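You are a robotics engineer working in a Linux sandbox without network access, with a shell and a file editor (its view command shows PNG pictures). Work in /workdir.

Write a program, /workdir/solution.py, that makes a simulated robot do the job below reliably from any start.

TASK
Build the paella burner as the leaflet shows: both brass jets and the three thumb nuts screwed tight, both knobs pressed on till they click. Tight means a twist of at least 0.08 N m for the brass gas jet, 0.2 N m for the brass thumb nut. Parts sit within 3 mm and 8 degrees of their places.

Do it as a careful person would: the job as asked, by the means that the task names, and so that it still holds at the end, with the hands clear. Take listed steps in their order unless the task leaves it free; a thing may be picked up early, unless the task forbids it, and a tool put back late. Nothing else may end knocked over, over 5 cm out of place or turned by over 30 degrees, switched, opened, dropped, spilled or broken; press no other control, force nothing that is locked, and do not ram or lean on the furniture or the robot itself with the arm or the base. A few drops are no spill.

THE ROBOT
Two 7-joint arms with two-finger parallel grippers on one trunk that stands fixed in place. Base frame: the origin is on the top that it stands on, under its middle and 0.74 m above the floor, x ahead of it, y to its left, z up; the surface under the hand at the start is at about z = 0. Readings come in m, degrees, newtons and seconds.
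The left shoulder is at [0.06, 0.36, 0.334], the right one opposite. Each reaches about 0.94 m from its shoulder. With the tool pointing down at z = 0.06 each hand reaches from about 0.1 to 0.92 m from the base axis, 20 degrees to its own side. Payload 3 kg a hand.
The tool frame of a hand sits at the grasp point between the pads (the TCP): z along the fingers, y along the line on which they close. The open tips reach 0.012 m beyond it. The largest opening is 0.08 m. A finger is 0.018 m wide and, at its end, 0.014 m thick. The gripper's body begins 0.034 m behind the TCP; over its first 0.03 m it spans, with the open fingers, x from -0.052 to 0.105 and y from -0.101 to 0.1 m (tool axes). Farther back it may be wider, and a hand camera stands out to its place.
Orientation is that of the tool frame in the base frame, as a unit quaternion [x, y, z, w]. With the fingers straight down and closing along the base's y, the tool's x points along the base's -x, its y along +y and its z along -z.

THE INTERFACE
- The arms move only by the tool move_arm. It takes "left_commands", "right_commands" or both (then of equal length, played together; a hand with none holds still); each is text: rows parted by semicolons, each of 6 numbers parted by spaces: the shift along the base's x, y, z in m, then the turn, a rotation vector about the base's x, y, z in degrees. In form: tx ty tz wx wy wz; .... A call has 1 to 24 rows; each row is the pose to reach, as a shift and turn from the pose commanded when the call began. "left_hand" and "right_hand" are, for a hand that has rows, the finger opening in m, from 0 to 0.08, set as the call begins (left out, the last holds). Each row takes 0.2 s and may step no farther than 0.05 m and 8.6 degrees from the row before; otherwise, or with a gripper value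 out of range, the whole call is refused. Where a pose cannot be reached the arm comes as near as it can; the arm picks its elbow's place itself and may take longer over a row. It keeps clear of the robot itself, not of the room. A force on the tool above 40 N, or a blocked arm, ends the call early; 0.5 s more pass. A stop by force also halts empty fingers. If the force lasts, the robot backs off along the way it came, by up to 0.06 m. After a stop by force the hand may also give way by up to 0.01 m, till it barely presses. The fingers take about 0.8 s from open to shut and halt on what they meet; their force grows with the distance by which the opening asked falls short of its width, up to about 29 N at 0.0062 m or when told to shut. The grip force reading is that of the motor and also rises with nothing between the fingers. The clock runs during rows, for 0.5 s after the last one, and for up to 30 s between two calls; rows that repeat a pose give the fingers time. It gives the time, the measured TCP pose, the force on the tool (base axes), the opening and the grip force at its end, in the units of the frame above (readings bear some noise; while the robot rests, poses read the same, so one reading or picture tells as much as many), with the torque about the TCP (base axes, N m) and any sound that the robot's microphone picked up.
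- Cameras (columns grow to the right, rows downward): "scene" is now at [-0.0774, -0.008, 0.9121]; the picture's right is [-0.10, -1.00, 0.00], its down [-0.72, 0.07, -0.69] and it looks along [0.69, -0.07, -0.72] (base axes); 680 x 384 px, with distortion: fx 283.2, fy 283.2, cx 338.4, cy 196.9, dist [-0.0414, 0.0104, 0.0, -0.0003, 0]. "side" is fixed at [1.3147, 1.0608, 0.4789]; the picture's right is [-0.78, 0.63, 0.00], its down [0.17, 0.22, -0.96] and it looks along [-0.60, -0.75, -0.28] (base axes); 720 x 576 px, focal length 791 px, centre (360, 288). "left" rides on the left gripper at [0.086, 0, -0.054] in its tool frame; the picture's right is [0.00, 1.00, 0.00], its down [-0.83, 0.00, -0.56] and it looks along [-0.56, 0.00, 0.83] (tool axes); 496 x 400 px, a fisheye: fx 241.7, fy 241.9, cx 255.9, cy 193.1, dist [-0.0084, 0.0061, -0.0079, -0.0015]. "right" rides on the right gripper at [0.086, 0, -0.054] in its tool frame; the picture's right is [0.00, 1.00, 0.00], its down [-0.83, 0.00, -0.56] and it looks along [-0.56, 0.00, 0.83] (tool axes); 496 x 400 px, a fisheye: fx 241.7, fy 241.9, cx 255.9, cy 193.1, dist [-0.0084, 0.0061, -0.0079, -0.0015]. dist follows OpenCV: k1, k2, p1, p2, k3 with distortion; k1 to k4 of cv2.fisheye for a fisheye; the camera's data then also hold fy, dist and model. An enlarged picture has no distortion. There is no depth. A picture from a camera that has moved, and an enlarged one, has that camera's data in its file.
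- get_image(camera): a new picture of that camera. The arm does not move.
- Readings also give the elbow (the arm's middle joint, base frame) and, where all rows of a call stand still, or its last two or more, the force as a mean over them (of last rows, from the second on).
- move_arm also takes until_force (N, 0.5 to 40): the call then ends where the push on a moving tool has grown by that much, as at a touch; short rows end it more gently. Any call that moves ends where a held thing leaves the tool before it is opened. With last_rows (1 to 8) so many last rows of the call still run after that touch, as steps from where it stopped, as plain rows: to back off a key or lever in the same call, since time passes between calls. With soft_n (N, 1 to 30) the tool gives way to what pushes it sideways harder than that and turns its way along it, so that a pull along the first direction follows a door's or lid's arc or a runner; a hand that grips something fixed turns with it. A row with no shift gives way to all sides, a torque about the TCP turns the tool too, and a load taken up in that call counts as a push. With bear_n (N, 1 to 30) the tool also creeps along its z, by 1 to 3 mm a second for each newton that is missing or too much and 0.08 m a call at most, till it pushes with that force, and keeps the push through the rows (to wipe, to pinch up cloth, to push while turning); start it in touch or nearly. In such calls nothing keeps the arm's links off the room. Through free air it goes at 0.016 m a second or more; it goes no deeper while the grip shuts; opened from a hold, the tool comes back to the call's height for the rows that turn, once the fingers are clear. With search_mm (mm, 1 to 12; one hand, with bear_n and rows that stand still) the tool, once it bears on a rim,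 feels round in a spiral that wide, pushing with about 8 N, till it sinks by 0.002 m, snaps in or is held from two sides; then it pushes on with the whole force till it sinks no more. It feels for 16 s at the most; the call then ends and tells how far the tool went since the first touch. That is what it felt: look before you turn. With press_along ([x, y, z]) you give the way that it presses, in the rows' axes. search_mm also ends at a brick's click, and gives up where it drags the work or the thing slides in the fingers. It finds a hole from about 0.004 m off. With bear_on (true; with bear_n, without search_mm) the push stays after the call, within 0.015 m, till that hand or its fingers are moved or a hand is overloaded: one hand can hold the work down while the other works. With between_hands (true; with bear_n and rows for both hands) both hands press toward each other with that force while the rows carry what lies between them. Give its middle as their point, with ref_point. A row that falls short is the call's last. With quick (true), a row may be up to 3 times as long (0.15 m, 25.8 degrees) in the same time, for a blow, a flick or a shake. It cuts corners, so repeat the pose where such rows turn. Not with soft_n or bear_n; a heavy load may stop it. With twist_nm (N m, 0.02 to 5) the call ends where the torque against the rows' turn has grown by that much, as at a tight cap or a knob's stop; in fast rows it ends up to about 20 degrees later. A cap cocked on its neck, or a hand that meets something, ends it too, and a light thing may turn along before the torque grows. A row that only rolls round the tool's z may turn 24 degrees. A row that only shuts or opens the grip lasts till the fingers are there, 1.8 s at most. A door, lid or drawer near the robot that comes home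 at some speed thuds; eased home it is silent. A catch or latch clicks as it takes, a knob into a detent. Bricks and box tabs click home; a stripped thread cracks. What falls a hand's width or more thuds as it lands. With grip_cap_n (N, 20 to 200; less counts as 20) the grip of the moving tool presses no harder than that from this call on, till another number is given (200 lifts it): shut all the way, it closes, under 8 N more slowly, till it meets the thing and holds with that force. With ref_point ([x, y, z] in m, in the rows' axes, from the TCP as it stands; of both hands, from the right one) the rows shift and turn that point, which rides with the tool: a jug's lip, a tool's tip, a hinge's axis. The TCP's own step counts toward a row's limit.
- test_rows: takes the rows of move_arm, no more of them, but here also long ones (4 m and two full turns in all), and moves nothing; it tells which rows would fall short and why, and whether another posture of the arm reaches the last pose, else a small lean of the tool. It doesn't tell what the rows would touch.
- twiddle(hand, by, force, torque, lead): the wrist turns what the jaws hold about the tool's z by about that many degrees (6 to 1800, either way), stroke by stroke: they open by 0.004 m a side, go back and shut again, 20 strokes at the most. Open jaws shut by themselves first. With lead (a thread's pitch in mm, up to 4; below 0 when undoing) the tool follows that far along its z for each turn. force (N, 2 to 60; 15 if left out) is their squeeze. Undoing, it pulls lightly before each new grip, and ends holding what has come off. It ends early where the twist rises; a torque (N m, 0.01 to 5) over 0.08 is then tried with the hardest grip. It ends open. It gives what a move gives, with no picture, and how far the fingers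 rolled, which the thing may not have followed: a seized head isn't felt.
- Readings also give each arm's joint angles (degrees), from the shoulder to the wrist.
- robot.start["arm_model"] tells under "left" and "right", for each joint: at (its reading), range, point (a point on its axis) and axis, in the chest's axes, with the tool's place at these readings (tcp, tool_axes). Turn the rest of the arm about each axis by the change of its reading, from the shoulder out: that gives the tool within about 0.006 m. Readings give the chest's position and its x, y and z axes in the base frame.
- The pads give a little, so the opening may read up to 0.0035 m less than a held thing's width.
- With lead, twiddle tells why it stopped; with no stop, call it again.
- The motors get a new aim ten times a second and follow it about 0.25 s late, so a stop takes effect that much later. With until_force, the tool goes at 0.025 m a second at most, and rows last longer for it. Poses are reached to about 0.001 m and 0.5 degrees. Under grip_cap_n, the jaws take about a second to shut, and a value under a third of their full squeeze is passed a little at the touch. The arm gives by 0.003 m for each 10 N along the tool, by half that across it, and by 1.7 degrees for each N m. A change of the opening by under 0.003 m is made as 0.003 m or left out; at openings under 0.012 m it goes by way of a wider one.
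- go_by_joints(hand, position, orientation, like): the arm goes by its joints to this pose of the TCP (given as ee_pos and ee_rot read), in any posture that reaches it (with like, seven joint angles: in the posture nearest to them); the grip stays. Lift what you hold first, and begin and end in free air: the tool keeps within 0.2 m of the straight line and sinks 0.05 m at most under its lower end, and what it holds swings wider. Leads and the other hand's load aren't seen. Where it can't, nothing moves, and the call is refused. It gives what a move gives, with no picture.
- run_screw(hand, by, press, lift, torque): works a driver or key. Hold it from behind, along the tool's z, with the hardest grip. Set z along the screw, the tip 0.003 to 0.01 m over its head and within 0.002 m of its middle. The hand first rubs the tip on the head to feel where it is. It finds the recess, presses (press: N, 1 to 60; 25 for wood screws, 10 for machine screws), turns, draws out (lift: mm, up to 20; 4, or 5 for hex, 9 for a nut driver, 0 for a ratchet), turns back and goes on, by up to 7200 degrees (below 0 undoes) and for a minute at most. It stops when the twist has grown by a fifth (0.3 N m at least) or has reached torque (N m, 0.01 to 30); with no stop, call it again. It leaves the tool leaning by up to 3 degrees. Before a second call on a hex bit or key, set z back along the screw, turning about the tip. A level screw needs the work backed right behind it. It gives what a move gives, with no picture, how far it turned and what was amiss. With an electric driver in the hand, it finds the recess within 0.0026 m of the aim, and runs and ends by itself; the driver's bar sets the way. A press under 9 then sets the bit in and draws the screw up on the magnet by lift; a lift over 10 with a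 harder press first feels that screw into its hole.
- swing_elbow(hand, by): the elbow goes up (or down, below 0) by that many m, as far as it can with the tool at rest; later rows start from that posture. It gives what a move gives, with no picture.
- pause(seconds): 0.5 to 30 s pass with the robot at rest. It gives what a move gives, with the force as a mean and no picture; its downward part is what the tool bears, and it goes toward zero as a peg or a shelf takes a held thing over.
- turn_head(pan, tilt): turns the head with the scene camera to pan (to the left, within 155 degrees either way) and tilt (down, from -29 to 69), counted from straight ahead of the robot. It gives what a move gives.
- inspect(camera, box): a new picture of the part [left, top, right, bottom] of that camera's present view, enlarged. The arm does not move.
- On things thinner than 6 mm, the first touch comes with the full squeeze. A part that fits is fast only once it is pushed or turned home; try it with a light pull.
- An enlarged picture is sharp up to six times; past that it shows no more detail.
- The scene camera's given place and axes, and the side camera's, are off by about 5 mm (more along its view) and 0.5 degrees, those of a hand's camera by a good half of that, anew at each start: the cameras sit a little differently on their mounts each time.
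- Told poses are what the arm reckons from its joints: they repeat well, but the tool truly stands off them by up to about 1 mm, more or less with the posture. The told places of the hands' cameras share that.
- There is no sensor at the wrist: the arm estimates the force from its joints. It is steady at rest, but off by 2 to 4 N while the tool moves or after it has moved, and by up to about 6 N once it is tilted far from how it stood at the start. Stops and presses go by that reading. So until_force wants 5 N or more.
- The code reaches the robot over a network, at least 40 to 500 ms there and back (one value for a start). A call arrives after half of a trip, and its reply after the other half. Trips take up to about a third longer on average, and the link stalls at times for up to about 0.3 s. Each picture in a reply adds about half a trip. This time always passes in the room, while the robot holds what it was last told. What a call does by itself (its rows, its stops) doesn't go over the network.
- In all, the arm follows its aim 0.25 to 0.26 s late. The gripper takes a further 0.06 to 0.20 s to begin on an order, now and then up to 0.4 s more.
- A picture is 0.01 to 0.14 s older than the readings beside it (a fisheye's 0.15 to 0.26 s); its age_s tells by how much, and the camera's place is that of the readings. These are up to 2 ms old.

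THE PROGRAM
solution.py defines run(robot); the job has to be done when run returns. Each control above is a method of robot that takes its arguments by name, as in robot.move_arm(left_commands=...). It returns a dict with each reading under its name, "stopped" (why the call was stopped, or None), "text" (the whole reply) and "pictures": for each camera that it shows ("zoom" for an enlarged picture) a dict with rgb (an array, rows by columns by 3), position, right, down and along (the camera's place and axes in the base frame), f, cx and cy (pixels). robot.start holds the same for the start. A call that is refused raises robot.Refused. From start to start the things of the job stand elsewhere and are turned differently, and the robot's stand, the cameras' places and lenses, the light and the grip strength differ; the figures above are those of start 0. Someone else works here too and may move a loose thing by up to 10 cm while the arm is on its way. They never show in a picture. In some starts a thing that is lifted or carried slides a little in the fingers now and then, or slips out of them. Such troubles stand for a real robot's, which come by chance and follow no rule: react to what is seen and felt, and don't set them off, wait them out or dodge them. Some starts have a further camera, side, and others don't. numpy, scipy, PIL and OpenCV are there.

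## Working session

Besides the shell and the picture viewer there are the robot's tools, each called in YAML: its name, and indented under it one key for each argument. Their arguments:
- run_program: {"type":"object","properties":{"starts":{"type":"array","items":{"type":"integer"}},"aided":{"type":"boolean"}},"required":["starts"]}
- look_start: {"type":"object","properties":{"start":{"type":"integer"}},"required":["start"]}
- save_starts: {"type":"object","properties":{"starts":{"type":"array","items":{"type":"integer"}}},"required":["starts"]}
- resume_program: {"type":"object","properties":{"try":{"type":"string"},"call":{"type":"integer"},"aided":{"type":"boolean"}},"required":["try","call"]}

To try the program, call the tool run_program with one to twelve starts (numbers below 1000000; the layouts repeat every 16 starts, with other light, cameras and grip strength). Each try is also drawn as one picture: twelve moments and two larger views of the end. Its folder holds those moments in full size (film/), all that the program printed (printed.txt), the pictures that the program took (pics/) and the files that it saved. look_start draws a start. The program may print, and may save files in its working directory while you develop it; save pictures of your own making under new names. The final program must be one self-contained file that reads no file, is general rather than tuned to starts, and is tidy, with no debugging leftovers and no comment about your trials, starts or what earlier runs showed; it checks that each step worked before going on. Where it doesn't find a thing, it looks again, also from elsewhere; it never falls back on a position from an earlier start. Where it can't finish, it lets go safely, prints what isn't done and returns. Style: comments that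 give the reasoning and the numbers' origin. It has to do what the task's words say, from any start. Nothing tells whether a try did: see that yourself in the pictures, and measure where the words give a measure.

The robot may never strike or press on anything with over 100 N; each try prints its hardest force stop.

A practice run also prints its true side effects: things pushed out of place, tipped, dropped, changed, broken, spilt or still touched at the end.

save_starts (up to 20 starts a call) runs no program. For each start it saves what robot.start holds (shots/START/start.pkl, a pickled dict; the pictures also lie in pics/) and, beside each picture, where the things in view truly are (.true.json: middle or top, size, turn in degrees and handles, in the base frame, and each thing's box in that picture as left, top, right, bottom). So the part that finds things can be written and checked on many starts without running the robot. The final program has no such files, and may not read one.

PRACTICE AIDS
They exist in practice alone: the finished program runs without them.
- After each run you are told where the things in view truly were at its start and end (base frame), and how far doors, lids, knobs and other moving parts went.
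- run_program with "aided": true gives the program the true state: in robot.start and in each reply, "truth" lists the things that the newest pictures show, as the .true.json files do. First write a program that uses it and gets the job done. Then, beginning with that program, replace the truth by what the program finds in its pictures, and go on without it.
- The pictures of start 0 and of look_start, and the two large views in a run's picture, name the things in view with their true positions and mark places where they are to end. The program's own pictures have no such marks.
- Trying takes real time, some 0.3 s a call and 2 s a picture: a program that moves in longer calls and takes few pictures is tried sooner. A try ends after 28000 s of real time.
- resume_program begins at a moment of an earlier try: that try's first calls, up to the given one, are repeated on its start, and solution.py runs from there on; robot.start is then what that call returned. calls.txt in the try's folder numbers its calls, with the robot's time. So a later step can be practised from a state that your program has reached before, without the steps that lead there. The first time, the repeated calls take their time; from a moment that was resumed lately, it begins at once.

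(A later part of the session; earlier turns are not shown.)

```bash
cd /workdir/src; cat a_shapes.py; cat b_vision.py
```

```text
"""Builds the paella burner in the leaflet's order, guided by the two hand cameras.

Every thing has a mesh whose edges are fitted to enlarged pictures. Just before a part goes in,
it and the base are measured in the same pictures, so the errors of arm and camera cancel. It is
then lowered by touch, and looked at again once the hand has let go.

Lengths are in mm and angles in degrees; only Arm talks to the robot, in metres. A pose is a 4 x 4
matrix. A hand's frame has its origin at the TCP, z up the fingers, y along the line on which they
close and x pointing away from the camera.
"""
import functools
import itertools
from dataclasses import dataclass

import cv2
import numpy as np
from numpy.linalg import inv, norm
from scipy.spatial import ConvexHull, cKDTree
from scipy.spatial.transform import Rotation


# ---------------------------------------------------------------------------------------- poses

def turn(vector):
    return Rotation.from_rotvec(vector, degrees=True).as_matrix()


def rotvec(matrix):
    return Rotation.from_matrix(matrix[:3, :3]).as_rotvec(degrees=True)


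def frame(at=(0, 0, 0), yaw=0, lean=(0, 0, 0)):
    """The pose that is turned by yaw about the vertical, then leant by a rotation vector."""
    pose = np.eye(4)
    pose[:3, :3] = turn(lean) @ turn((0, 0, yaw))
    pose[:3, 3] = at
    return pose


def lean_of(pose):
    axis = np.cross((0, 0, 1), pose[:3, 2])
    size = norm(axis)
    return axis / size * np.degrees(np.arctan2(size, pose[2, 2])) if size > 1e-9 else np.zeros(3)


def yaw_of(pose):
    upright = turn(-lean_of(pose)) @ pose[:3, :3]
    return np.degrees(np.arctan2(upright[1, 0], upright[0, 0]))


def raised(pose, height):
    return frame((0, 0, height)) @ pose


def backed(hand, distance):
    """The pose drawn back along its own z."""
    return hand @ frame((0, 0, distance))


def apply(pose, points):
    return points @ pose[:3, :3].T + pose[:3, 3]


def polar(radius, angle, z=0):
    return np.array([radius * np.cos(np.radians(angle)), radius * np.sin(np.radians(angle)), z])


def wrap(angle):
    return (angle + 180) % 360 - 180


# --------------------------------------------------------------------------------------- meshes

def loft(loops, closed=False):
    """The solid (corners, triangles) skinned over loops of equal length; closed makes a ring."""
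    loops = np.asarray(loops, float)
    m, n = loops.shape[:2]
    i, j = np.mgrid[:m if closed else m - 1, :n].reshape(2, -1)
    a, b = i * n + j, i * n + (j + 1) % n
    c, d = (b + n) % (m * n), (a + n) % (m * n)
    corners, faces = loops.reshape(-1, 3), np.r_[np.c_[a, b, c], np.c_[a, c, d]]
    if not closed:
        k, last, hub = np.arange(n), (m - 1) * n, np.full(n, m * n)
        corners = np.r_[corners, loops[[0, -1]].mean(1)]
        faces = np.r_[faces, np.c_[hub, (k + 1) % n, k],
                      np.c_[hub + 1, last + k, last + (k + 1) % n]]
    outward = np.linalg.det(corners[faces]).sum() > 0
    return corners, faces if outward else faces[:, ::-1]


def lathe(profile, at=(0, 0, 0), sides=28, closed=False):
    """A solid of revolution from (radius, z) pairs."""
    angles = np.arange(sides) * 360 / sides
    return loft([[polar(r, a, z) + at for a in angles] for r, z in profile], closed)


def oblong(half_x, half_y, z, at=(0, 0, 0), yaw=0):
    loop = [(half_x, half_y, z), (-half_x, half_y, z), (-half_x, -half_y, z), (half_x, -half_y, z)]
    return apply(frame(at, yaw), np.array(loop))


def block(half_x, half_y, bottom, top, at=(0, 0, 0), yaw=0):
    return loft([oblong(half_x, half_y, z, at, yaw) for z in (bottom, top)])


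class Shape:
    """A triangle mesh. Its apparent width may be off by the share slack, an edge by play mm."""

    def __init__(self, solids, slack=0.001, play=0.3):
        starts = np.cumsum([0] + [len(corners) for corners, _ in solids])
        self.corners = np.concatenate([corners for corners, _ in solids])
        self.faces = np.concatenate([faces + start for (_, faces), start in zip(solids, starts)])
        self.slack, self.play = slack, play
        low, high = self.corners.min(0), self.corners.max(0)
        self.middle = (low + high) / 2
        self.radius = norm(self.corners - self.middle, axis=1).max()
        triangles = self.corners[self.faces]
        self.centres = triangles.mean(1)
        self.areas = np.cross(triangles[:, 1] - triangles[:, 0], triangles[:, 2] - triangles[:, 0])
        # The solids are closed, so sorting lists every edge twice in a row, once for each face.
        pairs = np.sort(self.faces[:, [0, 1, 1, 2, 2, 0]].reshape(-1, 2), axis=1)
        order = np.lexsort(pairs.T)
        self.edges, self.sides = pairs[order][::2], (order // 3).reshape(-1, 2)
        normals = self.areas / norm(self.areas, axis=1, keepdims=True)
        # Facets that meet at under 28 degrees stand for a smooth surface and show no line.
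        self.sharp = normals[self.sides].prod(1).sum(1) < np.cos(np.radians(28))

    def cloud(self):
        """Points about 3 mm apart along all edges, for keeping clear of the shape."""
        points = np.concatenate([np.linspace(a, b, int(norm(b - a) / 2) + 2)
                                 for a, b in self.corners[self.edges]])
        points = points[np.argsort(-points[:, 2])]
        return points[np.unique(np.round(points / 3), axis=0, return_index=True)[1]]

    def facing(self, eye):
        return ((eye - self.centres) * self.areas).sum(1)


# -------------------------------------------------------------------------------------- the kit
# The kit's sizes were measured in enlarged pictures, to about 0.2 mm. The base's frame lies on
# the table under the middle of the disc, with x toward the valve box.

STUDS = ((40, -30), (88, 30))           # radius and bearing, of the small and the large ring
POSTS = (300, 60, 180)                  # bearings, at radius 122
GUARDS = (0, 120, 240)                  # bearings, at radius 135, with pins 33 degrees each way
SPINDLES = ((174, -35), (174, 35))


def base_shape():
    rim = [polar(145.9, a) for a in np.linspace(24.5, 335.5, 80)]
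    rim = np.array(rim + [(160, -60.5, 0), (160, 60.5, 0)])
    solids = [loft([rim, rim + (0, 0, 8), 0.986 * rim + (0, 0, 10)])]
    # The valve box is 52 x 130 x 36.4, with its edges rounded by 4.
    arc = np.linspace(0, 90, 5)
    hubs = oblong(22, 60.8, 0, (173.9, 0, 0))
    levels = [(4, 0)] + [(0.1 + 3.9 * np.cos(a), 32.4 + 4 * np.sin(a)) for a in np.radians(arc)]
    solids.append(loft([[hub + polar(r, 90 * k + a, z) for k, hub in enumerate(hubs) for a in arc]
                        for r, z in levels]))
    for spot in SPINDLES:
        solids.append(lathe([(3.45, 36.4), (3.45, 46.2), (2.35, 48.4)], (*spot, 0), 20))
    for radius, bearing in STUDS:
        at = polar(radius, bearing)
        solids.append(lathe([(11.5, 10), (11.5, 16.15), (10.65, 17)], at))
        solids.append(lathe([(2.9, 17), (2.9, 24.9), (2, 26)], at, 20))
        socket = [(9.85, 10), (9.85, 46.5), (9.35, 47), (6.95, 47), (5.7, 45.8), (5.7, 33)]
        solids += [lathe(socket, polar(radius, bearing + a)) for a in (120, 240)]
    for bearing in POSTS:
        at = polar(122, bearing)
        solids.append(lathe([(10.9, 10), (10.9, 64), (9.9, 65)], at))
        solids.append(block(5.5, 5.5, 65, 76.4, at, bearing))
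        solids.append(lathe([(3, 76.4), (3, 87.4), (2, 89)], at, 20))
    for bearing in GUARDS:
        pin = [(3, 10), (3, 27.3), (1.4, 30)]
        solids += [lathe(pin, polar(135, bearing + a), 20) for a in (-33, 33)]
    return Shape(solids, slack=0.0003)


def ring_shapes(radius, ports):
    """The ring, the same without its ports, and its feet alone. x points to the spigot."""
    section = [(radius + x, 21 + z) for x, z, _ in (polar(8.9, a) for a in range(0, 360, 18))]
    tube = [lathe(section, sides=72, closed=True)]
    feet = [lathe([(10.8, 0), (11.65, 0.9), (11.65, 13)], (radius, 0, 0)),
            lathe([(15, 13), (15, 25), (14, 26)], (radius, 0, 0))]
    for bearing in (120, 240):
        feet.append(lathe([(4.8, 0), (4.8, 12)], polar(radius, bearing), 16))
        feet.append(lathe([(8.6, 12), (8.6, 16)], polar(radius, bearing), 16))
    dots = [lathe([(1.15, 29.8), (1.15, 30)], polar(radius, 360 * k / ports), 8)
            for k in range(ports)]
    return Shape(tube + feet + dots), Shape(tube + feet), Shape(feet)


def rest_shape():
    """The origin lies under the square hole, and x points to the tall block."""
    head = loft([oblong(h, h, z) for h, z in ((6.4, 0), (11.75, 0), (11.75, 11.6), (6.4, 11.6))],
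                closed=True)
    sections = ((11.75, 11.75, 11.4), (37.6, 37.6, 11.4), (40, 39.9, 35.4), (65.6, 69.6, 35.4))
    arm = loft([[(foot, -5.8, 0), (foot, 5.8, 0), (top, 5.8, z), (top, -5.8, z)]
                for foot, top, z in sections])
    return Shape([head, arm], slack=0.003)


def along_guard(angle):
    """The shift and turn along a guard's arc, which is one of radius 135."""
    return frame(polar(135, angle) - (135, 0, 0), angle)


def guard_shapes():
    """The guard, and its sleeves alone. The origin lies under its middle; x is the convex side."""
    section = np.array(((-1.55, 0, 0), (1.55, 0, 0), (1.55, 0, 70), (-1.55, 0, 70)))
    plate = loft([apply(along_guard(a), section) for a in np.linspace(-30.6, 30.6, 25)])
    tube = [(3.65, 0), (7.15, 0), (7.15, 29.2), (3.65, 29.2)]
    sleeves = [lathe(tube, along_guard(a)[:3, 3], closed=True) for a in (-33, 33)]
    return Shape([plate] + sleeves), Shape(sleeves)


# Jet, nut and knob have flutes 6 % deep: they get their mean radius, and slack for the rest.
JET_SHAPE = Shape([lathe([(7.3, 0), (7.35, 13.8), (2.95, 20), (0.9, 20), (0.9, 19)])], slack=0.02)
NUT_SHAPE = Shape([lathe([(8, 0), (8, 3.5), (11.6, 3.5), (12.6, 4.7), (12.6, 13.8), (11.5, 15),
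                          (4.15, 15), (3.33, 14.2), (3.33, 8)], sides=36)], slack=0.003)
KNOB_SHAPE = Shape([lathe([(15.9, 0), (14.9, 19), (12.7, 21)], sides=36)], slack=0.008, play=0.5)
COLLAR_SHAPE = Shape([lathe([(12.5, 0), (16, 0), (16.5, 0.5), (16.5, 36.5), (16, 37), (13.5, 37),
                             (12.5, 36)], sides=36, closed=True)], slack=0.002)
BASE_SHAPE = base_shape()


@dataclass(eq=False)
class Grasp:
    pose: np.ndarray        # of the hand, in the part's frame
    width: float            # between the pads
    firm: bool = True       # good for fitting the part, not just for moving it aside

    @property
    def wide(self):
        return min(self.width + 8, 80)


@dataclass(eq=False)
class Kind:
    name: str
    shape: Shape
    colour: str
    seats: list             # where such parts end, in the base's frame
    entry: float            # height over the seat at which the part is clear of the base
    grasps: list
    symmetry: int = 360     # a turn by this much about its axis changes nothing
    catch: float = 0        # height over the seat at which a thread or a clip takes it
    screws: bool = False
    feet: tuple = ((0, 0, 0),)      # the points that have to meet something on the base
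    rough: Shape = None     # the shape without fine detail, for a first fit
    twins: list = None      # moves, in its own frame, after which it looks nearly the same
    key: Shape = None       # the little that tells these apart
    falls: tuple = ()       # the leans at which it can come to rest after a fall
    holds: tuple = ()       # the grasps for it then

    def __post_init__(self):
        self.rough = self.rough or self.shape
        # The ways in which it can rest on a floor, with its middle over the origin; upright first.
        self.stances = []
        for lean in ((0, 0, 0), *self.falls):
            x, y, _ = turn(lean) @ self.shape.middle
            self.stances.append(frame((-x, -y, -(self.shape.corners @ turn(lean)[2]).min()), 0, lean))

    @property
    def round(self):
        return self.symmetry < 360


def all_round(height, width):
    return [Grasp(frame((0, 0, height), yaw), width) for yaw in range(0, 360, 10)]


def both_ways(at, yaw, width, firm=True):
    return [Grasp(frame(at, yaw + half), width, firm) for half in (0, 180)]


def holds(at, yaw, lean, width):
    """The two grasps of a hand that comes from the side or from below."""
    return [Grasp(frame(at, yaw + half, lean), width, False) for half in (0, 180)]


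def rolling(radius, height):
    """A round part on its side is taken near its foot, which leaves its top for the other hand."""
    at = (max(14.5 - radius, 5), 0, height)     # the fingertips pass its axis, short of the floor
    return {'falls': [(0, -90, 0)],
            'holds': holds(at, 0, (0, 90, 0), 2 * radius) + holds(at, 0, (0, 112, 0), 2 * radius)}


def ring_kind(name, stud, ports):
    radius, bearing = stud
    shape, rough, key = ring_shapes(radius, ports)
    # The boss over the spigot has the only upright walls, which keep the ring from drooping.
    return Kind(name, shape, 'dark', [frame((0, 0, 35), bearing)], 12,
                both_ways((radius, 0, 26.5), 90, 30),
                feet=[polar(radius, a) for a in (0, 120, 240)], rough=rough,
                twins=[frame(yaw=a) for a in range(0, 360, 3)], key=key)


def rest_kind():
    # Held by its head, with the block away from the camera, a rest hides neither hole nor post.
    # Held by the block's top it could pivot, but there the palm clears a guard that stands near.
    grasps = ([Grasp(frame((0, 0, 14.5)), 23.5)] + both_ways((52, 0, 38.5), 0, 12, firm=False)
              + both_ways((54.6, 0, 38.5), 90, 30, firm=False))
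    # On its side it is taken by the head, and upside down, where it slants, by the block.
    fallen = holds((50, 0, -2), 0, (0, 155, 0), 12)
    for side in (-1, 1):
        fallen += holds((-2.5, 14 * side, 5.8), 0, (-90 * side, 0, 0), 11.6)
        fallen += holds((0, 19 * side, 5.8), 90, (-90 * side, 0, 0), 23.5)
    return Kind('pan rest', rest_shape(), 'dark', [frame(polar(122, a, 66), a + 180) for a in POSTS],
                23, grasps, falls=[(90, 9, 0), (-90, 9, 0), (0, -155, 0)], holds=fallen)


def guard_kind():
    shape, key = guard_shapes()
    grasps = [grasp for a in (0, -5, 5, -12, 12) for grasp in
              both_ways(along_guard(a)[:3, 3] + (0, 0, 64), a + 90, 3, firm=abs(a) < 10)]
    # Lying on either face it is taken from edge to edge, near one end and leaning toward that end,
    # so that the other hand finds room along the top edge.
    fallen = holds((0, 0, 6), 90, (180, 0, 0), 3)
    places = ((1, 12), (1, 18), (-1, 25))       # the face that is up, and the angle along the arc
    for (face, angle), end, splay in itertools.product(places, (-1, 1), (6, 20)):
        pose = frame(along_guard(angle * end)[:3, 3] + (5 * face, 0, 35), splay * face * end)
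        fallen += [Grasp(pose @ hold.pose, 70, False)
                   for hold in holds((0, 0, 0), 90, (0, 90 * face, 0), 70)]
    return Kind('wind guard', shape, 'steel', [frame(polar(135, a, 10), a) for a in GUARDS], 20,
                grasps, feet=[along_guard(a)[:3, 3] for a in (-33, 33)],
                twins=[along_guard(a) for a in np.arange(-20, 20.1, 0.8)], key=key,
                falls=[(0, -100, 0), (0, 90, 0), (0, 180, 0)], holds=fallen)


# In the leaflet's order.
KINDS = (
    Kind('jet', JET_SHAPE, 'brass', [frame(polar(r, a, 17)) for r, a in STUDS], 9,
         all_round(16, 14.5), symmetry=10, catch=3, screws=True, **rolling(7.25, -3)),
    Kind('air collar', COLLAR_SHAPE, 'steel', [frame(polar(r, a, 10)) for r, a in STUDS], 27,
         all_round(34, 33), symmetry=90, **rolling(16.5, 6)),
    ring_kind('small ring', STUDS[0], 28),
    ring_kind('large ring', STUDS[1], 61),
    rest_kind(),
    Kind('thumb nut', NUT_SHAPE, 'brass', [frame(polar(122, a, 77.5)) for a in POSTS], 12,
         all_round(16.5, 24), symmetry=10, catch=5.5, screws=True, **rolling(12, 3)),
    guard_kind(),
    Kind('knob', KNOB_SHAPE, 'red', [frame((*spot, 36.4)) for spot in SPINDLES], 12,
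         all_round(18, 30.5), symmetry=10, catch=1.5, **rolling(15.3, 4)),
)


# --------------------------------------------------------------------------------------- seeing

def gripper_shape(opening):
    """What the fingers and the palm hide from the hand's own camera."""
    fingers = [loft([oblong(9.5, 8, -10, (0, side * (opening / 2 + 7.5), 0)),
                     oblong(10, 9, 9, (0, side * (opening / 2 + 8.5), 0)),
                     oblong(13, 15, 37, (0, side * (opening / 2 + 14.5), 0))]) for side in (-1, 1)]
    return Shape(fingers + [block(27, 105, 35, 80)])


class View:
    """An enlarged picture from a hand's camera, with the hand's pose at that moment."""

    def __init__(self, picture, hand, mount, opening):
        self.rgb, self.hand, self.mount = picture['rgb'], hand, mount
        self.f = picture['f']
        self.centre = np.array([picture['cx'], picture['cy']]) - 0.5
        self.size = np.array(self.rgb.shape[1::-1])
        self.gripper = (gripper_shape(opening), hand)
        # The square root evens out the grain, and lifts edges that lie in the shade.
        self.levels = [cv2.GaussianBlur(16 * np.sqrt(self.rgb.astype(np.float32) + 4), (0, 0), 0.8)]
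        for _ in range(4):
            self.levels.append(cv2.pyrDown(self.levels[-1]))
        self.floors = [max(1.5, 2.5 * np.median(norm(np.diff(level, axis=1), axis=2)) / 3 ** 0.5)
                       for level in self.levels]
        self.nearness = functools.cache(self.nearness)

    @property
    def camera(self):
        return self.hand @ self.mount

    def project(self, points):
        """Pixels and depths."""
        camera = self.camera
        local = (points - camera[:3, 3]) @ camera[:3, :3]
        return local[..., :2] / np.maximum(local[..., 2:], 1) * self.f + self.centre, local[..., 2]

    def shows(self, points, margin=4):
        pixels, depths = self.project(points)
        return ((pixels > margin) & (pixels < self.size - 1 - margin)).all(-1) & (depths > 20)

    def scale(self, point):
        """Pixels per mm at that point."""
        return self.f / max(self.project(point)[1], 20)

    def hidden(self, points, bodies):
        """Which points lie more than a mm behind one of these (shape, pose)."""
        pixels, depths = self.project(points)
        result = np.zeros(len(points), bool)
        for shape, pose in bodies if len(points) else ():
            corners, ranges = self.project(apply(pose, shape.corners))
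            faces = shape.faces[shape.facing(apply(inv(pose), self.camera[:3, 3])) > 0]
            low, high, near = corners[faces].min(1), corners[faces].max(1), ranges[faces].min(1)
            keep = ((near > 5) & (near < depths.max()) & (high > pixels.min(0)).all(1)
                    & (low < pixels.max(0)).all(1))
            faces, low, high = faces[keep], low[keep], high[keep]
            u, v = pixels[:, :1], pixels[:, 1:]
            i, j = np.nonzero((u >= low[:, 0]) & (u <= high[:, 0])
                              & (v >= low[:, 1]) & (v <= high[:, 1]))
            arms = corners[faces[j]] - pixels[i, None]
            a, b = arms[:, [1, 2, 0]], arms[:, [2, 0, 1]]
            shares = a[..., 0] * b[..., 1] - a[..., 1] * b[..., 0]
            shares /= shares.sum(1, keepdims=True) + 1e-12
            covered = (shares / ranges[faces[j]]).sum(1) * (depths[i] - 1.2) > 1
            result[i[(shares >= 0).all(1) & covered]] = True
        return result

    def outline(self, shape, pose, others=(), spacing=4.0):
        """Points on the shape's visible contours and creases, and their normals in the picture."""
        corners = apply(pose, shape.corners)
        pixels, depths = self.project(corners)
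        first, second = (shape.facing(apply(inv(pose), self.camera[:3, 3])) > 0)[shape.sides].T
        edges = shape.edges[(first != second) | (shape.sharp & first & second)]
        ends = pixels[edges]
        edges = edges[(depths[edges] > 20).all(1) & (ends.max(1) > 0).all(1)
                      & (ends.min(1) < self.size).all(1)]
        runs = pixels[edges[:, 1]] - pixels[edges[:, 0]]
        lengths = norm(runs, axis=1)
        marks = np.r_[0, np.cumsum(lengths)]
        along = np.arange(spacing / 2, marks[-1], spacing)
        k = np.searchsorted(marks, along) - 1
        share = ((along - marks[k]) / lengths[k])[:, None]
        points = corners[edges[k, 0]] * (1 - share) + corners[edges[k, 1]] * share
        normals = runs[k, ::-1] * (-1, 1) / lengths[k, None]
        keep = self.shows(points)
        keep[keep] = ~self.hidden(points[keep], [(shape, pose), self.gripper, *others])
        return points[keep], normals[keep]

    def edges_near(self, pixels, normals, reach):
        """Offset along each normal to the likeliest edge within reach pixels, and its strength."""
        level = int(np.clip(np.ceil(np.log2(reach / 7)), 0, 4))
        pixels, reach = pixels / 2 ** level, reach / 2 ** level
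        steps = np.arange(-reach - 1.5, reach + 1.51, 0.5)
        profile = 0
        for aside in (-1.5, 0, 1.5):
            line = pixels + aside * normals[:, ::-1] * (-1, 1)
            where = (line[:, None] + steps[:, None] * normals[:, None]).astype(np.float32)
            profile = profile + cv2.remap(self.levels[level], where, None, cv2.INTER_CUBIC,
                                          borderMode=cv2.BORDER_REPLICATE) / 3
        slope = norm(profile[:, 2:] - profile[:, :-2], axis=2) / 3 ** 0.5
        before, here, after, steps = slope[:, :-2], slope[:, 1:-1], slope[:, 2:], steps[2:-2]
        peaks = (here >= before) & (here > after) & (here > self.floors[level])
        merit = peaks * np.sqrt(here) * np.exp(-0.5 * (steps / (0.6 * reach)) ** 2)
        best = np.arange(len(pixels)), merit.argmax(1)
        a, b, c = before[best], here[best], after[best]
        offsets = steps[best[1]] + 0.25 * (a - c) / np.minimum(a - 2 * b + c, -1e-6)
        return offsets * 2 ** level, b * peaks[best]

    def nearness(self, level):
        """For eight directions, how near each pixel is to an edge that faces that way."""
        image = self.levels[level]
        dx, dy = (cv2.Sobel(image, cv2.CV_32F, *order) for order in ((1, 0), (0, 1)))
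        floor = 8 * self.floors[level]                      # Sobel's kernel sums to 8
        edges = cv2.Canny(dx.astype(np.int16), dy.astype(np.int16), floor, 1.6 * floor,
                          L2gradient=True) > 0
        facing = np.degrees(np.arctan2((2 * dx * dy).sum(2), (dx * dx - dy * dy).sum(2)))
        gaps = [cv2.distanceTransform(np.uint8(~(edges & (abs(wrap(facing - 45 * k)) < 45))),
                                      cv2.DIST_L2, 3) for k in range(8)]
        return np.exp(-0.5 * (np.minimum(gaps, 20) / 1.8) ** 2)

    def colours(self):
        """Masks of the kit's colours, with the light table taken for grey."""
        image = cv2.GaussianBlur(self.rgb.astype(np.float32), (0, 0), 1) + 6
        light = image.sum(2) >= np.percentile(image.sum(2), 60)
        r, g, b = np.moveaxis(image / np.median(image[light], axis=0), 2, 0)
        red, blue = r > 1.35 * g, b > 1.45 * r
        brass = ~red & (np.minimum(r, g) > 1.25 * b)
        steel = ~(red | blue | brass)
        glare = (self.rgb.max(2) > 235) & (g > 1.2)         # bleaches a face of any colour
        return {'red': red | glare, 'blue': blue, 'brass': brass | glare, 'steel': steel,
                'dark': steel & (g < 0.62)}

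    def surface(self, shape, pose, count):
        """Points spread evenly over what the camera sees of the shape."""
        seen = np.maximum(shape.facing(apply(inv(pose), self.camera[:3, 3])), 0)
        faces = np.searchsorted(np.cumsum(seen), (np.arange(count) + 0.5) / count * seen.sum())
        return apply(pose, shape.centres[faces])

    def read(self, image, points, *layer, level=0):
        """The values of an image at these points; 0 outside it."""
        pixels = self.project(points)[0]
        inside = ((pixels >= 0) & (pixels <= self.size - 1)).all(-1)
        limit = np.array(image.shape[:-3:-1]) - 1
        u, v = np.moveaxis(np.clip(pixels / 2 ** level + 0.5, 0, limit).astype(int), -1, 0)
        return image[(*layer, v, u)] * inside

    def colour_shares(self, shape, pose, colour, others=()):
        """The share of the shape's near side that is in view, and of that, the share so coloured."""
        points = self.surface(shape, pose, 60)
        points = points[self.shows(points) & ~self.hidden(points, [self.gripper, *others])]
        return len(points) / 60, self.read(self.colours[colour], points).sum() / max(len(points), 1)

    def match(self, shape, pose, shifts, step, others=(), colour=None):
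        """For each shift of the pose, the share of its outline that lies near fitting edges."""
        scale = self.scale(apply(pose, shape.middle))
        level = int(np.clip(np.round(np.log2(step * scale / 3)), 0, 4))
        points, normals = self.outline(shape, pose, others, max(3, shape.radius * scale / 20))
        scores = np.zeros(len(shifts))
        if len(points) < 8:
            return scores
        ways = np.round(np.degrees(np.arctan2(normals[:, 1], normals[:, 0])) / 22.5).astype(int) % 8
        alive = np.arange(len(shifts))
        if colour:
            surface = self.surface(shape, pose, 6) + shifts[:, None]
            alive = alive[self.read(self.colours[colour], surface).mean(1) >= 0.5]
        # A few points weed out nine shifts in ten, and the rest are scored in full.
        for count in (20, 160):
            some = np.unique(np.linspace(0, len(points) - 1, count).astype(int))
            alive = alive[np.argsort(-scores[alive])[:None if count == 20 else len(shifts) // 10 + 50]]
            scores[:] = 0
            scores[alive] = self.read(self.nearness(level), points[some] + shifts[alive, None],
                                      ways[some], level=level).mean(1)
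        return scores


def levers(gradients, points, axes):
    """How residuals change with shifts along these axes and turns about them."""
    spin = np.radians(np.cross(points - axes[:3, 3], gradients))
    return np.c_[gradients @ axes[:3, :3], spin @ axes[:3, :3]]


def nudged(pose, change, axes):
    """The pose after a shift along these axes and a turn about them."""
    return axes @ frame(change[:3], 0, change[3:6]) @ inv(axes) @ pose


def fit(shape, pose, views, spread, reaches, others=(), axes=None, mount_spread=(1e-6,) * 6):
    """Pulls the shape's outline onto the edges in the views.

    spread tells how far the pose may be off: three shifts and three turns along axes, which are
    upright at the shape's origin if not given. Edges are sought within each of reaches (mm) in
    turn. With mount_spread, the camera's mount is corrected as well, in place. Returns the pose
    and the share of the outline that then lies on an edge, or None for it if too little shows.
    """
    axes = frame(pose[:3, 3]) if axes is None else axes
    stiffness = 1 / np.r_[spread, mount_spread, shape.slack] ** 2
    total = np.zeros(13)
    quality = None
    for reach in reaches:
        rows, offsets, weights, widths, tolerances = [], [], [], [], []
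        for view in views:
            points, normals = view.outline(shape, pose, others, 3 if shape.radius < 30 else 5)
            if len(points) < 10:
                continue
            pixels, depths = view.project(points)
            scale = view.f / np.median(depths)
            width = max(reach * scale, 2.5)
            offset, strength = view.edges_near(pixels, normals, width)
            slant = (normals * (pixels - view.centre)).sum(1)
            gradients = np.c_[normals * view.f, -slant] / depths[:, None] @ view.camera[:3, :3].T
            swell = (apply(inv(pose), points) * (1, 1, 0)) @ pose[:3, :3].T
            rows.append(np.c_[levers(gradients, points, axes), -levers(gradients, points, view.camera),
                              (gradients * swell).sum(1)])
            offsets.append(offset)
            # Neighbouring points err alike, so each counts as good to 2 pixels or 0.4 mm only.
            weights.append(strength / (strength + 4) / max(2, 0.4 * scale) ** 2)
            widths.append(np.full(len(points), 0.3 * width))
            tolerances.append(np.full(len(points), max(1, shape.play * scale)))
        if not rows:
            return pose, None
        rows, offsets, weights, widths, tolerances = map(
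            np.concatenate, (rows, offsets, weights, widths, tolerances))
        change = np.zeros(13)
        for softness in (3, 2, 1.5, 1, 1, 1):
            trust = weights / (1 + ((offsets - rows @ change) / (softness * widths)) ** 2) ** 2
            change = np.linalg.solve(rows.T @ (rows * trust[:, None]) + np.diag(stiffness),
                                     rows.T @ (trust * offsets) - stiffness * total)
        total[:12] += change[:12]
        pose = nudged(pose, change, axes)
        if max(mount_spread) > 1e-6:
            views[0].mount[:] = views[0].mount @ frame(change[6:9], 0, change[9:12])
        quality = ((weights > 0) & (abs(offsets - rows @ change) < tolerances)).mean()
    return pose, quality


def best_fit(shape, starts, views, spread, reaches, others=(), axes=None):
    """The best of the fits from these starts, which are tried till one is beyond doubt."""
    best = starts[0], 0
    for start in starts:
        pose, quality = fit(shape, start, views, spread, reaches, others, axes)
        best = max(best, (pose, quality or 0), key=lambda result: result[1])
        if best[1] > 0.8:
            break
    return best
```

```bash
cd /workdir; ls runs | tail -30; for r in runs/026_start6 runs/026_start7 runs/026_start8 runs/026_start10 runs/026_start13 runs/026_start14 runs/026_start15 runs/026_start16 runs/026_start17; do echo == $r; (cat $r/log.txt 2>/dev/null || cat $r/printed.txt) | awk '/fetch knob/{f=1} f' | grep -E "until_force|check knob|gap" | cut -c1-330; done
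```

```text
014_start1
015_start1
016_start1
017_start1
018_start1
019_start1
020_start1
021_start1
022_start1
023_start1
024_start1
025_start2
025_start3
025_start4
025_start5
026_start10
026_start11
026_start12
026_start13
026_start14
026_start15
026_start16
026_start17
026_start6
026_start7
026_start8
026_start9
027_start1
028_start11
029_start12
== runs/026_start6
[732 1357s] move_arm left {'until_force': 6} (686.90 -105.10 55.50) yaw -37.92 lean (0.11 -0.04) w 30.6 F [0.7, 0.0, 1.6] T [0.0, -0.17, -0.03] ["stopped in row 11 (left hand): the force on the tool changed by as much as was asked; the commanded pose now lies on the row's line, as far along as the tool got"]
gap 0.9403964805743499 [ 0.29 -0.46]
check knob gap 1.2 misfit 0.1 q 0.80
[739 1368s] move_arm left {'until_force': 20} (688.20 -105.40 70.30) yaw -37.92 lean (0.11 -0.04) w 0.0 F [-1.1, 1.1, 4.1] T [-0.19, -0.01, -0.1] ["stopped in row 16 (left hand): the force on the tool changed by as much as was asked; the commanded pose now lies on the row's line, as far along as the tool got"]
[741 1374s] move_arm left {'until_force': 30} (687.90 -105.40 69.10) yaw -37.92 lean (0.11 -0.04) w 0.0 F [1.2, 0.3, 2.0] T [-0.2, 0.19, -0.13] ['heard: snap', "stopped in row 19 (left hand): the force on the tool changed by as much as was asked; the commanded pose now lies on the row's line, as far along as the tool got"]
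check knob gap 0.0 misfit 0.1 q 0.77
[772 1431s] move_arm left {'until_force': 6} (684.90 -35.80 57.10) yaw -17.61 lean (0.57 -0.09) w 29.9 F [-0.2, 0.3, 2.2] T [-0.24, -0.13, -0.09] ["stopped in row 11 (left hand): the force on the tool changed by as much as was asked; the commanded pose now lies on the row's line, as far along as the tool got"]
gap 1.0389601505084798 [ 0.35 -0.45]
check knob gap 1.1 misfit 0.5 q 0.78
[779 1442s] move_arm left {'until_force': 20} (684.60 -35.90 70.30) yaw -18.06 lean (0.00 0.00) w 0.0 F [-0.3, -0.3, 3.6] T [0.09, -0.18, -0.28] ["stopped in row 16 (left hand): the force on the tool changed by as much as was asked; the commanded pose now lies on the row's line, as far along as the tool got"]
[781 1448s] move_arm left {'until_force': 30} (684.90 -36.30 70.20) yaw -18.06 lean (0.00 0.00) w 0.0 F [0.4, 0.1, 4.8] T [0.15, -0.07, -0.17] ["stopped in row 19 (left hand): the force on the tool changed by as much as was asked; the commanded pose now lies on the row's line, as far along as the tool got"]
[783 1454s] move_arm left {'until_force': 39} (684.40 -36.20 69.10) yaw -18.06 lean (-0.02 -0.11) w 0.0 F [-11.7, 9.2, 30.4] T [0.0, 0.18, -0.22] ['heard: snap']
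check knob gap 0.3 misfit 0.2 q 0.75
== runs/026_start7
[755 1371s] move_arm left {'until_force': 6} (664.40 -1.60 55.50) yaw -30.02 lean (-0.37 -0.49) w 29.4 F [-0.2, -0.1, 1.7] T [0.14, 0.14, 0.17] ["stopped in row 12 (left hand): the force on the tool changed by as much as was asked; the commanded pose now lies on the row's line, as far along as the tool got"]
gap 1.3774464778598272 [ 0.26 -0.35]
check knob gap 1.4 misfit 0.1 q 0.91
[762 1382s] move_arm left {'until_force': 20} (664.10 -1.90 71.10) yaw -30.38 lean (0.00 0.00) w 0.0 F [-0.5, 1.0, 1.9] T [0.0, 0.07, -0.01] ["stopped in row 15 (left hand): the force on the tool changed by as much as was asked; the commanded pose now lies on the row's line, as far along as the tool got"]
[764 1387s] move_arm left {'until_force': 30} (663.50 -1.50 70.00) yaw -30.38 lean (0.03 0.11) w 0.0 F [-1.0, 1.5, 1.4] T [0.03, 0.07, 0.03] ['heard: snap', "stopped in row 19 (left hand): the force on the tool changed by as much as was asked; the commanded pose now lies on the row's line, as far along as the tool got"]
check knob gap 0.2 misfit 0.2 q 0.88
[785 1423s] move_arm left {'until_force': 6} (664.90 68.70 55.70) yaw -20.28 lean (0.25 0.07) w 30.4 F [-1.0, 1.3, 1.5] T [-0.05, 0.0, 0.17] ["stopped in row 12 (left hand): the force on the tool changed by as much as was asked; the commanded pose now lies on the row's line, as far along as the tool got"]
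gap 1.3846518814093542 [ 0.49 -0.19]
check knob gap 1.7 misfit 0.4 q 0.86
[792 1433s] move_arm left {'until_force': 20} (664.80 68.50 71.00) yaw -20.28 lean (-0.11 0.02) w 0.0 F [-0.2, -0.4, 2.9] T [0.18, 0.09, 0.16] ["stopped in row 14 (left hand): the force on the tool changed by as much as was asked; the commanded pose now lies on the row's line, as far along as the tool got"]
[794 1438s] move_arm left {'until_force': 30} (665.20 68.30 70.10) yaw -20.28 lean (-0.11 0.02) w 0.0 F [0.0, 0.8, 0.3] T [0.01, -0.04, 0.0] ['heard: snap', "stopped in row 18 (left hand): the force on the tool changed by as much as was asked; the commanded pose now lies on the row's line, as far along as the tool got"]
check knob gap 0.3 misfit 0.3 q 0.85
== runs/026_start8
[729 1340s] move_arm left {'until_force': 6} (705.40 -48.20 56.70) yaw -19.34 lean (-0.02 -0.11) w 29.0 F [-0.6, 0.5, 1.1] T [0.09, -0.25, -0.11] ["stopped in row 12 (left hand): the force on the tool changed by as much as was asked; the commanded pose now lies on the row's line, as far along as the tool got"]
gap 0.9740171078789288 [ 0.07 -0.69]
check knob gap 1.5 misfit 0.5 q 0.80
[736 1350s] move_arm left {'until_force': 20} (706.00 -48.10 70.80) yaw -19.34 lean (0.00 0.00) w 0.0 F [-1.6, 0.3, 2.5] T [0.03, -0.37, -0.18] ["stopped in row 14 (left hand): the force on the tool changed by as much as was asked; the commanded pose now lies on the row's line, as far along as the tool got"]
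[738 1355s] move_arm left {'until_force': 30} (705.50 -48.00 69.70) yaw -19.34 lean (-0.02 -0.11) w 0.0 F [-1.7, 1.3, 3.2] T [0.06, -0.16, -0.09] ['heard: snap', "stopped in row 19 (left hand): the force on the tool changed by as much as was asked; the commanded pose now lies on the row's line, as far along as the tool got"]
check knob gap 0.3 misfit 0.3 q 0.80
[757 1393s] move_arm left {'until_force': 6} (499.50 226.70 22.00) yaw -19.45 lean (0.02 0.11) w 30.0 F [-0.7, 0.1, 0.3] T [0.13, -0.09, -0.11] ["stopped in row 14 (left hand): the force on the tool changed by as much as was asked; the commanded pose now lies on the row's line, as far along as the tool got"]
[777 1433s] move_arm right {'until_force': 6} (706.30 -118.00 54.60) yaw 20.51 lean (0.77 0.26) w 30.2 F [-2.1, 1.2, 1.0] T [-0.1, 0.17, 0.08] ["stopped in row 11 (right hand): the force on the tool changed by as much as was asked; the commanded pose now lies on the row's line, as far along as the tool got"]
gap 1.6916066082704972 [0.05 0.03]
check knob gap 1.4 misfit 0.4 q 0.85
[784 1444s] move_arm right {'until_force': 20} (707.20 -117.40 70.80) yaw 20.51 lean (0.21 0.15) w 0.0 F [-0.6, 0.0, 1.0] T [-0.18, 0.08, 0.0] ["stopped in row 15 (right hand): the force on the tool changed by as much as was asked; the commanded pose now lies on the row's line, as far along as the tool got"]
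[786 1449s] move_arm right {'until_force': 30} (706.70 -117.20 69.60) yaw 20.51 lean (0.11 0.02) w 0.0 F [-0.5, 0.3, -0.2] T [0.05, 0.11, 0.01] ['heard: snap', "stopped in row 17 (right hand): the force on the tool changed by as much as was asked; the commanded pose now lies on the row's line, as far along as the tool got"]
check knob gap 0.2 misfit 0.4 q 0.86
== runs/026_start10
[740 1250s] move_arm left {'until_force': 6} (690.80 -43.40 55.30) yaw -20.15 lean (0.28 -0.40) w 29.6 F [0.4, -0.7, 0.2] T [0.01, 0.17, 0.06] ["stopped in row 12 (left hand): the force on the tool changed by as much as was asked; the commanded pose now lies on the row's line, as far along as the tool got"]
gap 1.1118046867412374 [ 0.84 -0.62]
check knob gap 1.5 misfit 0.3 q 0.89
[747 1259s] move_arm left {'until_force': 20} (691.00 -42.80 70.50) yaw -20.51 lean (-0.27 -0.18) w 0.0 F [-0.3, 0.6, 2.2] T [0.03, 0.11, -0.08] ["stopped in row 15 (left hand): the force on the tool changed by as much as was asked; the commanded pose now lies on the row's line, as far along as the tool got"]
[749 1264s] move_arm left {'until_force': 30} (691.10 -42.50 70.60) yaw -20.51 lean (-0.23 0.04) w 0.0 F [1.5, 0.3, 1.8] T [0.08, 0.09, 0.06] ["stopped in row 19 (left hand): the force on the tool changed by as much as was asked; the commanded pose now lies on the row's line, as far along as the tool got"]
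[751 1270s] move_arm left {'until_force': 39} (691.50 -42.90 69.40) yaw -20.39 lean (-0.25 -0.07) w 0.0 F [-12.9, 7.7, 31.2] T [0.38, 0.48, 0.0] ['heard: snap']
check knob gap 0.0 misfit 0.4 q 0.89
[770 1304s] move_arm left {'until_force': 6} (504.60 238.60 21.90) yaw -11.71 lean (0.00 0.00) w 30.3 F [0.5, 0.5, 1.1] T [-0.09, 0.23, -0.07] ["stopped in row 13 (left hand): the force on the tool changed by as much as was asked; the commanded pose now lies on the row's line, as far along as the tool got"]
gap 1.307776669971176 [0.31 0.25]
check knob gap 1.4 misfit 0.3 q 0.87
[798 1351s] move_arm right {'until_force': 20} (689.50 -113.70 70.90) yaw 19.23 lean (0.11 0.02) w 0.0 F [-1.0, 1.7, 4.7] T [-0.17, -0.13, 0.3] ["stopped in row 15 (right hand): the force on the tool changed by as much as was asked; the commanded pose now lies on the row's line, as far along as the tool got"]
[800 1356s] move_arm right {'until_force': 30} (688.80 -113.70 69.80) yaw 19.23 lean (0.11 0.02) w 0.0 F [-0.1, 0.5, 1.4] T [-0.13, -0.2, 0.09] ['heard: snap', "stopped in row 19 (right hand): the force on the tool changed by as much as was asked; the commanded pose now lies on the row's line, as far along as the tool got"]
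check knob gap -0.0 misfit 0.3 q 0.85
== runs/026_start13
[741 1277s] move_arm left {'until_force': 6} (666.60 -15.20 54.90) yaw -30.85 lean (0.17 0.19) w 29.5 F [0.4, 0.0, 1.4] T [0.02, -0.05, 0.01] ["stopped in row 12 (left hand): the force on the tool changed by as much as was asked; the commanded pose now lies on the row's line, as far along as the tool got"]
gap 1.3182077526065754 [0.35 0.05]
check knob gap 1.5 misfit 0.7 q 0.90
[748 1288s] move_arm left {'until_force': 20} (666.80 -15.30 70.30) yaw -31.32 lean (-0.03 -0.11) w 0.0 F [-0.4, -0.5, 3.0] T [0.1, 0.0, -0.01] ["stopped in row 15 (left hand): the force on the tool changed by as much as was asked; the commanded pose now lies on the row's line, as far along as the tool got"]
[750 1293s] move_arm left {'until_force': 30} (666.20 -15.50 70.30) yaw -31.32 lean (-0.03 -0.11) w 0.0 F [0.4, 0.8, 2.8] T [-0.05, -0.05, 0.04] ["stopped in row 19 (left hand): the force on the tool changed by as much as was asked; the commanded pose now lies on the row's line, as far along as the tool got"]
[752 1299s] move_arm left {'until_force': 39} (666.40 -15.70 69.20) yaw -31.32 lean (0.03 0.11) w 0.0 F [-1.9, 1.4, 5.3] T [0.07, -0.02, -0.04] ['heard: snap', 'stops so far: 1, the hardest at 40 N', 'stopped in row 21 (left hand): the force on the tool passed its limit at 40 N (the readings are from after the stop); the command
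check knob gap -0.2 misfit 0.3 q 0.87
[760 1312s] move_arm left {'until_force': 12, 'left_hand': 0.0385} (657.50 364.80 82.60) yaw -0.92 lean (-0.00 -0.23) w 38.7 F [0.4, -0.6, 0.8] T [0.02, -0.07, 0.09] ['stops so far: 1, the hardest at 40 N']
[761 1314s] move_arm left {'until_force': 12, 'left_hand': 0.0385} (658.00 365.20 53.90) yaw -1.38 lean (-0.00 -0.23) w 38.7 F [0.9, 1.3, 1.2] T [-0.1, 0.04, 0.02] ['stops so far: 1, the hardest at 40 N']
[763 1316s] move_arm left {'until_force': 12} (656.10 364.70 47.00) yaw -1.38 lean (-0.00 -0.23) w 38.7 F [0.7, 0.0, 0.9] T [0.17, 0.13, -0.03] ['stops so far: 1, the hardest at 40 N']
[764 1319s] move_arm left {'until_force': 10} (656.90 364.60 21.60) yaw -1.38 lean (-0.00 -0.23) w 38.7 F [0.4, 1.0, 1.4] T [-0.05, 0.08, 0.14] ['stops so far: 1, the hardest at 40 N']
[770 1331s] move_arm left {'until_force': 12} (668.80 54.20 75.60) yaw -21.20 lean (-0.18 0.27) w 30.6 F [-0.2, -0.3, 0.4] T [0.13, -0.06, -0.01] ['stops so far: 1, the hardest at 40 N']
[773 1333s] move_arm left {'until_force': 8} (668.10 54.60 68.70) yaw -21.20 lean (0.32 -0.18) w 30.6 F [-0.8, 0.3, 1.0] T [-0.05, -0.11, -0.01] ['stops so far: 1, the hardest at 40 N']
[774 1336s] move_arm left {'until_force': 6} (668.70 54.50 55.00) yaw -21.20 lean (0.18 -0.27) w 30.6 F [0.1, 0.0, 5.9] T [0.0, -0.04, 0.18] ['stops so far: 1, the hardest at 40 N']
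gap 0.9390988813631225 [ 0.57 -0.01]
check knob gap 1.6 misfit 0.2 q 0.87
[781 1346s] move_arm left {'until_force': 20} (668.40 54.00 70.40) yaw -21.20 lean (0.13 0.09) w 0.0 F [0.0, 0.0, 2.6] T [-0.09, 0.03, -0.06] ['stops so far: 1, the hardest at 40 N', "stopped in row 15 (left hand): the force on the tool changed by as much as was asked; the commanded pose now lies on the row's line, as far along 
[783 1351s] move_arm left {'until_force': 30} (667.60 54.00 69.10) yaw -21.20 lean (0.02 0.11) w 0.0 F [-0.2, 0.6, 2.1] T [0.02, -0.03, 0.03] ['heard: snap', 'stops so far: 1, the hardest at 40 N', "stopped in row 17 (left hand): the force on the tool changed by as much as was asked; the commanded pose now lies on the row's line
check knob gap 0.3 misfit 0.2 q 0.87
== runs/026_start14
[727 1332s] move_arm left {'until_force': 6} (677.00 -106.90 55.20) yaw -38.17 lean (0.04 0.11) w 29.8 F [-0.8, 1.1, 1.2] T [-0.01, -0.04, 0.17] ["stopped in row 11 (left hand): the force on the tool changed by as much as was asked; the commanded pose now lies on the row's line, as far along as the tool got"]
gap 1.4128641620109974 [ 0.4 -0.2]
check knob gap 0.9 misfit 0.5 q 0.80
[734 1342s] move_arm left {'until_force': 20} (676.70 -107.00 70.80) yaw -38.17 lean (-0.04 -0.11) w 0.0 F [1.5, 1.2, 0.9] T [0.03, 0.1, 0.22] ["stopped in row 14 (left hand): the force on the tool changed by as much as was asked; the commanded pose now lies on the row's line, as far along as the tool got"]
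[736 1348s] move_arm left {'until_force': 30} (676.30 -106.90 69.70) yaw -38.17 lean (0.00 0.00) w 0.0 F [-0.5, 2.8, 2.5] T [-0.06, 0.04, 0.14] ['heard: snap', "stopped in row 18 (left hand): the force on the tool changed by as much as was asked; the commanded pose now lies on the row's line, as far along as the tool got"]
check knob gap -0.1 misfit 0.2 q 0.82
[757 1386s] move_arm left {'until_force': 6} (674.30 -37.10 55.70) yaw -18.06 lean (-0.11 -0.68) w 30.8 F [0.8, 0.0, 1.7] T [0.12, 0.05, 0.0] ["stopped in row 12 (left hand): the force on the tool changed by as much as was asked; the commanded pose now lies on the row's line, as far along as the tool got"]
gap 1.0544687482749566 [ 0.43 -0.53]
check knob gap 1.8 misfit 0.4 q 0.82
[764 1397s] move_arm left {'until_force': 20} (674.30 -36.90 70.80) yaw -18.06 lean (-0.15 -0.21) w 0.0 F [2.0, 1.3, 3.1] T [0.07, 0.34, 0.13] ["stopped in row 16 (left hand): the force on the tool changed by as much as was asked; the commanded pose now lies on the row's line, as far along as the tool got"]
[766 1402s] move_arm left {'until_force': 30} (674.00 -36.70 69.50) yaw -18.17 lean (0.00 0.00) w 0.0 F [0.4, 3.5, 2.7] T [-0.11, 0.19, 0.14] ['heard: snap', "stopped in row 18 (left hand): the force on the tool changed by as much as was asked; the commanded pose now lies on the row's line, as far along as the tool got"]
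check knob gap 0.4 misfit 0.4 q 0.79
== runs/026_start15
[725 1209s] move_arm left {'until_force': 6} (700.50 -45.90 55.30) yaw -20.85 lean (-0.15 -0.20) w 29.6 F [-1.0, -0.1, -0.3] T [-0.15, -0.13, -0.13] ["stopped in row 11 (left hand): the force on the tool changed by as much as was asked; the commanded pose now lies on the row's line, as far along as the tool got"]
gap 1.112034285422105 [0.05 0.06]
check knob gap 1.2 misfit 0.1 q 0.88
[732 1219s] move_arm left {'until_force': 20} (700.30 -46.50 70.60) yaw -21.20 lean (-0.11 0.02) w 0.0 F [-0.2, -0.9, 0.7] T [0.15, 0.02, -0.09] ["stopped in row 16 (left hand): the force on the tool changed by as much as was asked; the commanded pose now lies on the row's line, as far along as the tool got"]
[734 1224s] move_arm left {'until_force': 30} (700.70 -47.00 70.60) yaw -21.20 lean (0.02 0.11) w 0.0 F [-0.1, -1.0, -1.0] T [0.19, 0.03, -0.17] ["stopped in row 19 (left hand): the force on the tool changed by as much as was asked; the commanded pose now lies on the row's line, as far along as the tool got"]
[736 1230s] move_arm left {'until_force': 39} (700.20 -46.60 69.30) yaw -21.20 lean (0.00 0.00) w 0.0 F [-15.5, 9.0, 29.8] T [0.44, 0.45, -0.2] ['heard: snap']
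check knob gap -0.1 misfit 0.2 q 0.90
[756 1266s] move_arm left {'until_force': 6} (495.90 232.30 22.10) yaw -21.20 lean (0.13 0.09) w 30.6 F [-0.2, -1.2, -0.2] T [0.09, -0.04, -0.15] ["stopped in row 12 (left hand): the force on the tool changed by as much as was asked; the commanded pose now lies on the row's line, as far along as the tool got"]
[776 1302s] move_arm right {'until_force': 6} (699.50 -116.30 54.80) yaw 18.76 lean (-0.04 0.23) w 29.2 F [-1.1, 0.1, 0.3] T [-0.18, -0.18, 0.04] ["stopped in row 11 (right hand): the force on the tool changed by as much as was asked; the commanded pose now lies on the row's line, as far along as the tool got"]
gap 1.318651213522834 [0.66 0.21]
check knob gap 1.5 misfit 0.3 q 0.87
[783 1312s] move_arm right {'until_force': 20} (699.90 -115.80 70.80) yaw 19.23 lean (-0.02 0.11) w 0.0 F [-1.2, 0.8, 0.8] T [-0.16, -0.19, -0.12] ["stopped in row 16 (right hand): the force on the tool changed by as much as was asked; the commanded pose now lies on the row's line, as far along as the tool got"]
[785 1317s] move_arm right {'until_force': 30} (699.90 -115.50 69.60) yaw 19.34 lean (-0.02 0.11) w 0.0 F [-0.5, 1.9, -1.2] T [-0.3, -0.26, 0.03] ['heard: snap', "stopped in row 19 (right hand): the force on the tool changed by as much as was asked; the commanded pose now lies on the row's line, as far along as the tool got"]
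check knob gap -0.2 misfit 0.6 q 0.87
== runs/026_start16
[730 1319s] move_arm left {'until_force': 6} (681.90 -2.40 54.60) yaw -30.13 lean (0.12 0.44) w 29.6 F [1.5, -0.1, 2.7] T [-0.1, 0.26, 0.08] ["stopped in row 12 (left hand): the force on the tool changed by as much as was asked; the commanded pose now lies on the row's line, as far along as the tool got"]
gap 0.9867335479848194 [ 0.35 -0.28]
check knob gap 0.9 misfit 0.4 q 0.89
[737 1329s] move_arm left {'until_force': 20} (682.20 -3.00 70.60) yaw -30.13 lean (0.06 0.22) w 0.0 F [1.1, -0.3, 1.6] T [-0.18, 0.14, 0.01] ["stopped in row 15 (left hand): the force on the tool changed by as much as was asked; the commanded pose now lies on the row's line, as far along as the tool got"]
[739 1334s] move_arm left {'until_force': 30} (681.70 -3.00 69.30) yaw -30.13 lean (0.06 0.22) w 0.0 F [0.4, 0.3, 2.2] T [-0.12, 0.05, 0.01] ['heard: snap', "stopped in row 17 (left hand): the force on the tool changed by as much as was asked; the commanded pose now lies on the row's line, as far along as the tool got"]
check knob gap -0.2 misfit 0.3 q 0.89
gap 0.6767716570443696 [ 0.59 -0.44]
check knob gap 1.5 misfit 0.3 q 0.86
[767 1381s] move_arm left {'until_force': 20} (682.10 67.80 70.60) yaw -20.15 lean (-0.13 -0.09) w 0.0 F [0.5, 0.1, 3.4] T [-0.13, 0.22, -0.01] ["stopped in row 16 (left hand): the force on the tool changed by as much as was asked; the commanded pose now lies on the row's line, as far along as the tool got"]
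[769 1387s] move_arm left {'until_force': 30} (681.40 67.80 69.30) yaw -20.15 lean (-0.13 -0.09) w 0.0 F [1.0, -0.6, 3.4] T [0.02, 0.25, -0.03] ['heard: snap', "stopped in row 19 (left hand): the force on the tool changed by as much as was asked; the commanded pose now lies on the row's line, as far along as the tool got"]
check knob gap -0.1 misfit 0.4 q 0.86
== runs/026_start17
gap 1.1918471450995511 [ 0.58 -0.27]
check knob gap 0.8 misfit 0.1 q 0.84
[727 1501s] move_arm left {'until_force': 20} (672.10 -110.50 71.30) yaw -39.77 lean (0.04 0.11) w 0.0 F [-1.1, -0.2, 3.0] T [0.12, -0.18, -0.06] ["stopped in row 15 (left hand): the force on the tool changed by as much as was asked; the commanded pose now lies on the row's line, as far along as the tool got"]
[729 1507s] move_arm left {'until_force': 30} (671.70 -110.40 70.10) yaw -39.77 lean (0.04 0.11) w 0.0 F [0.0, -2.0, 2.3] T [0.2, -0.14, -0.09] ['heard: snap', "stopped in row 18 (left hand): the force on the tool changed by as much as was asked; the commanded pose now lies on the row's line, as far along as the tool got"]
check knob gap -0.5 misfit 0.5 q 0.84
gap 1.0452633158852578 [ 0.79 -0.23]
check knob gap 1.7 misfit 0.7 q 0.80
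[758 1564s] move_arm left {'until_force': 20} (672.70 -40.00 71.20) yaw -20.04 lean (0.00 0.00) w 0.0 F [0.9, -1.6, 4.6] T [0.19, -0.03, 0.0] ["stopped in row 16 (left hand): the force on the tool changed by as much as was asked; the commanded pose now lies on the row's line, as far along as the tool got"]
[760 1570s] move_arm left {'until_force': 30} (672.80 -39.80 70.10) yaw -20.04 lean (0.00 0.00) w 0.0 F [1.1, -1.6, 3.3] T [0.32, -0.06, 0.0] ['heard: snap', "stopped in row 19 (left hand): the force on the tool changed by as much as was asked; the commanded pose now lies on the row's line, as far along as the tool got"]
check knob gap 0.2 misfit 0.4 q 0.80
```

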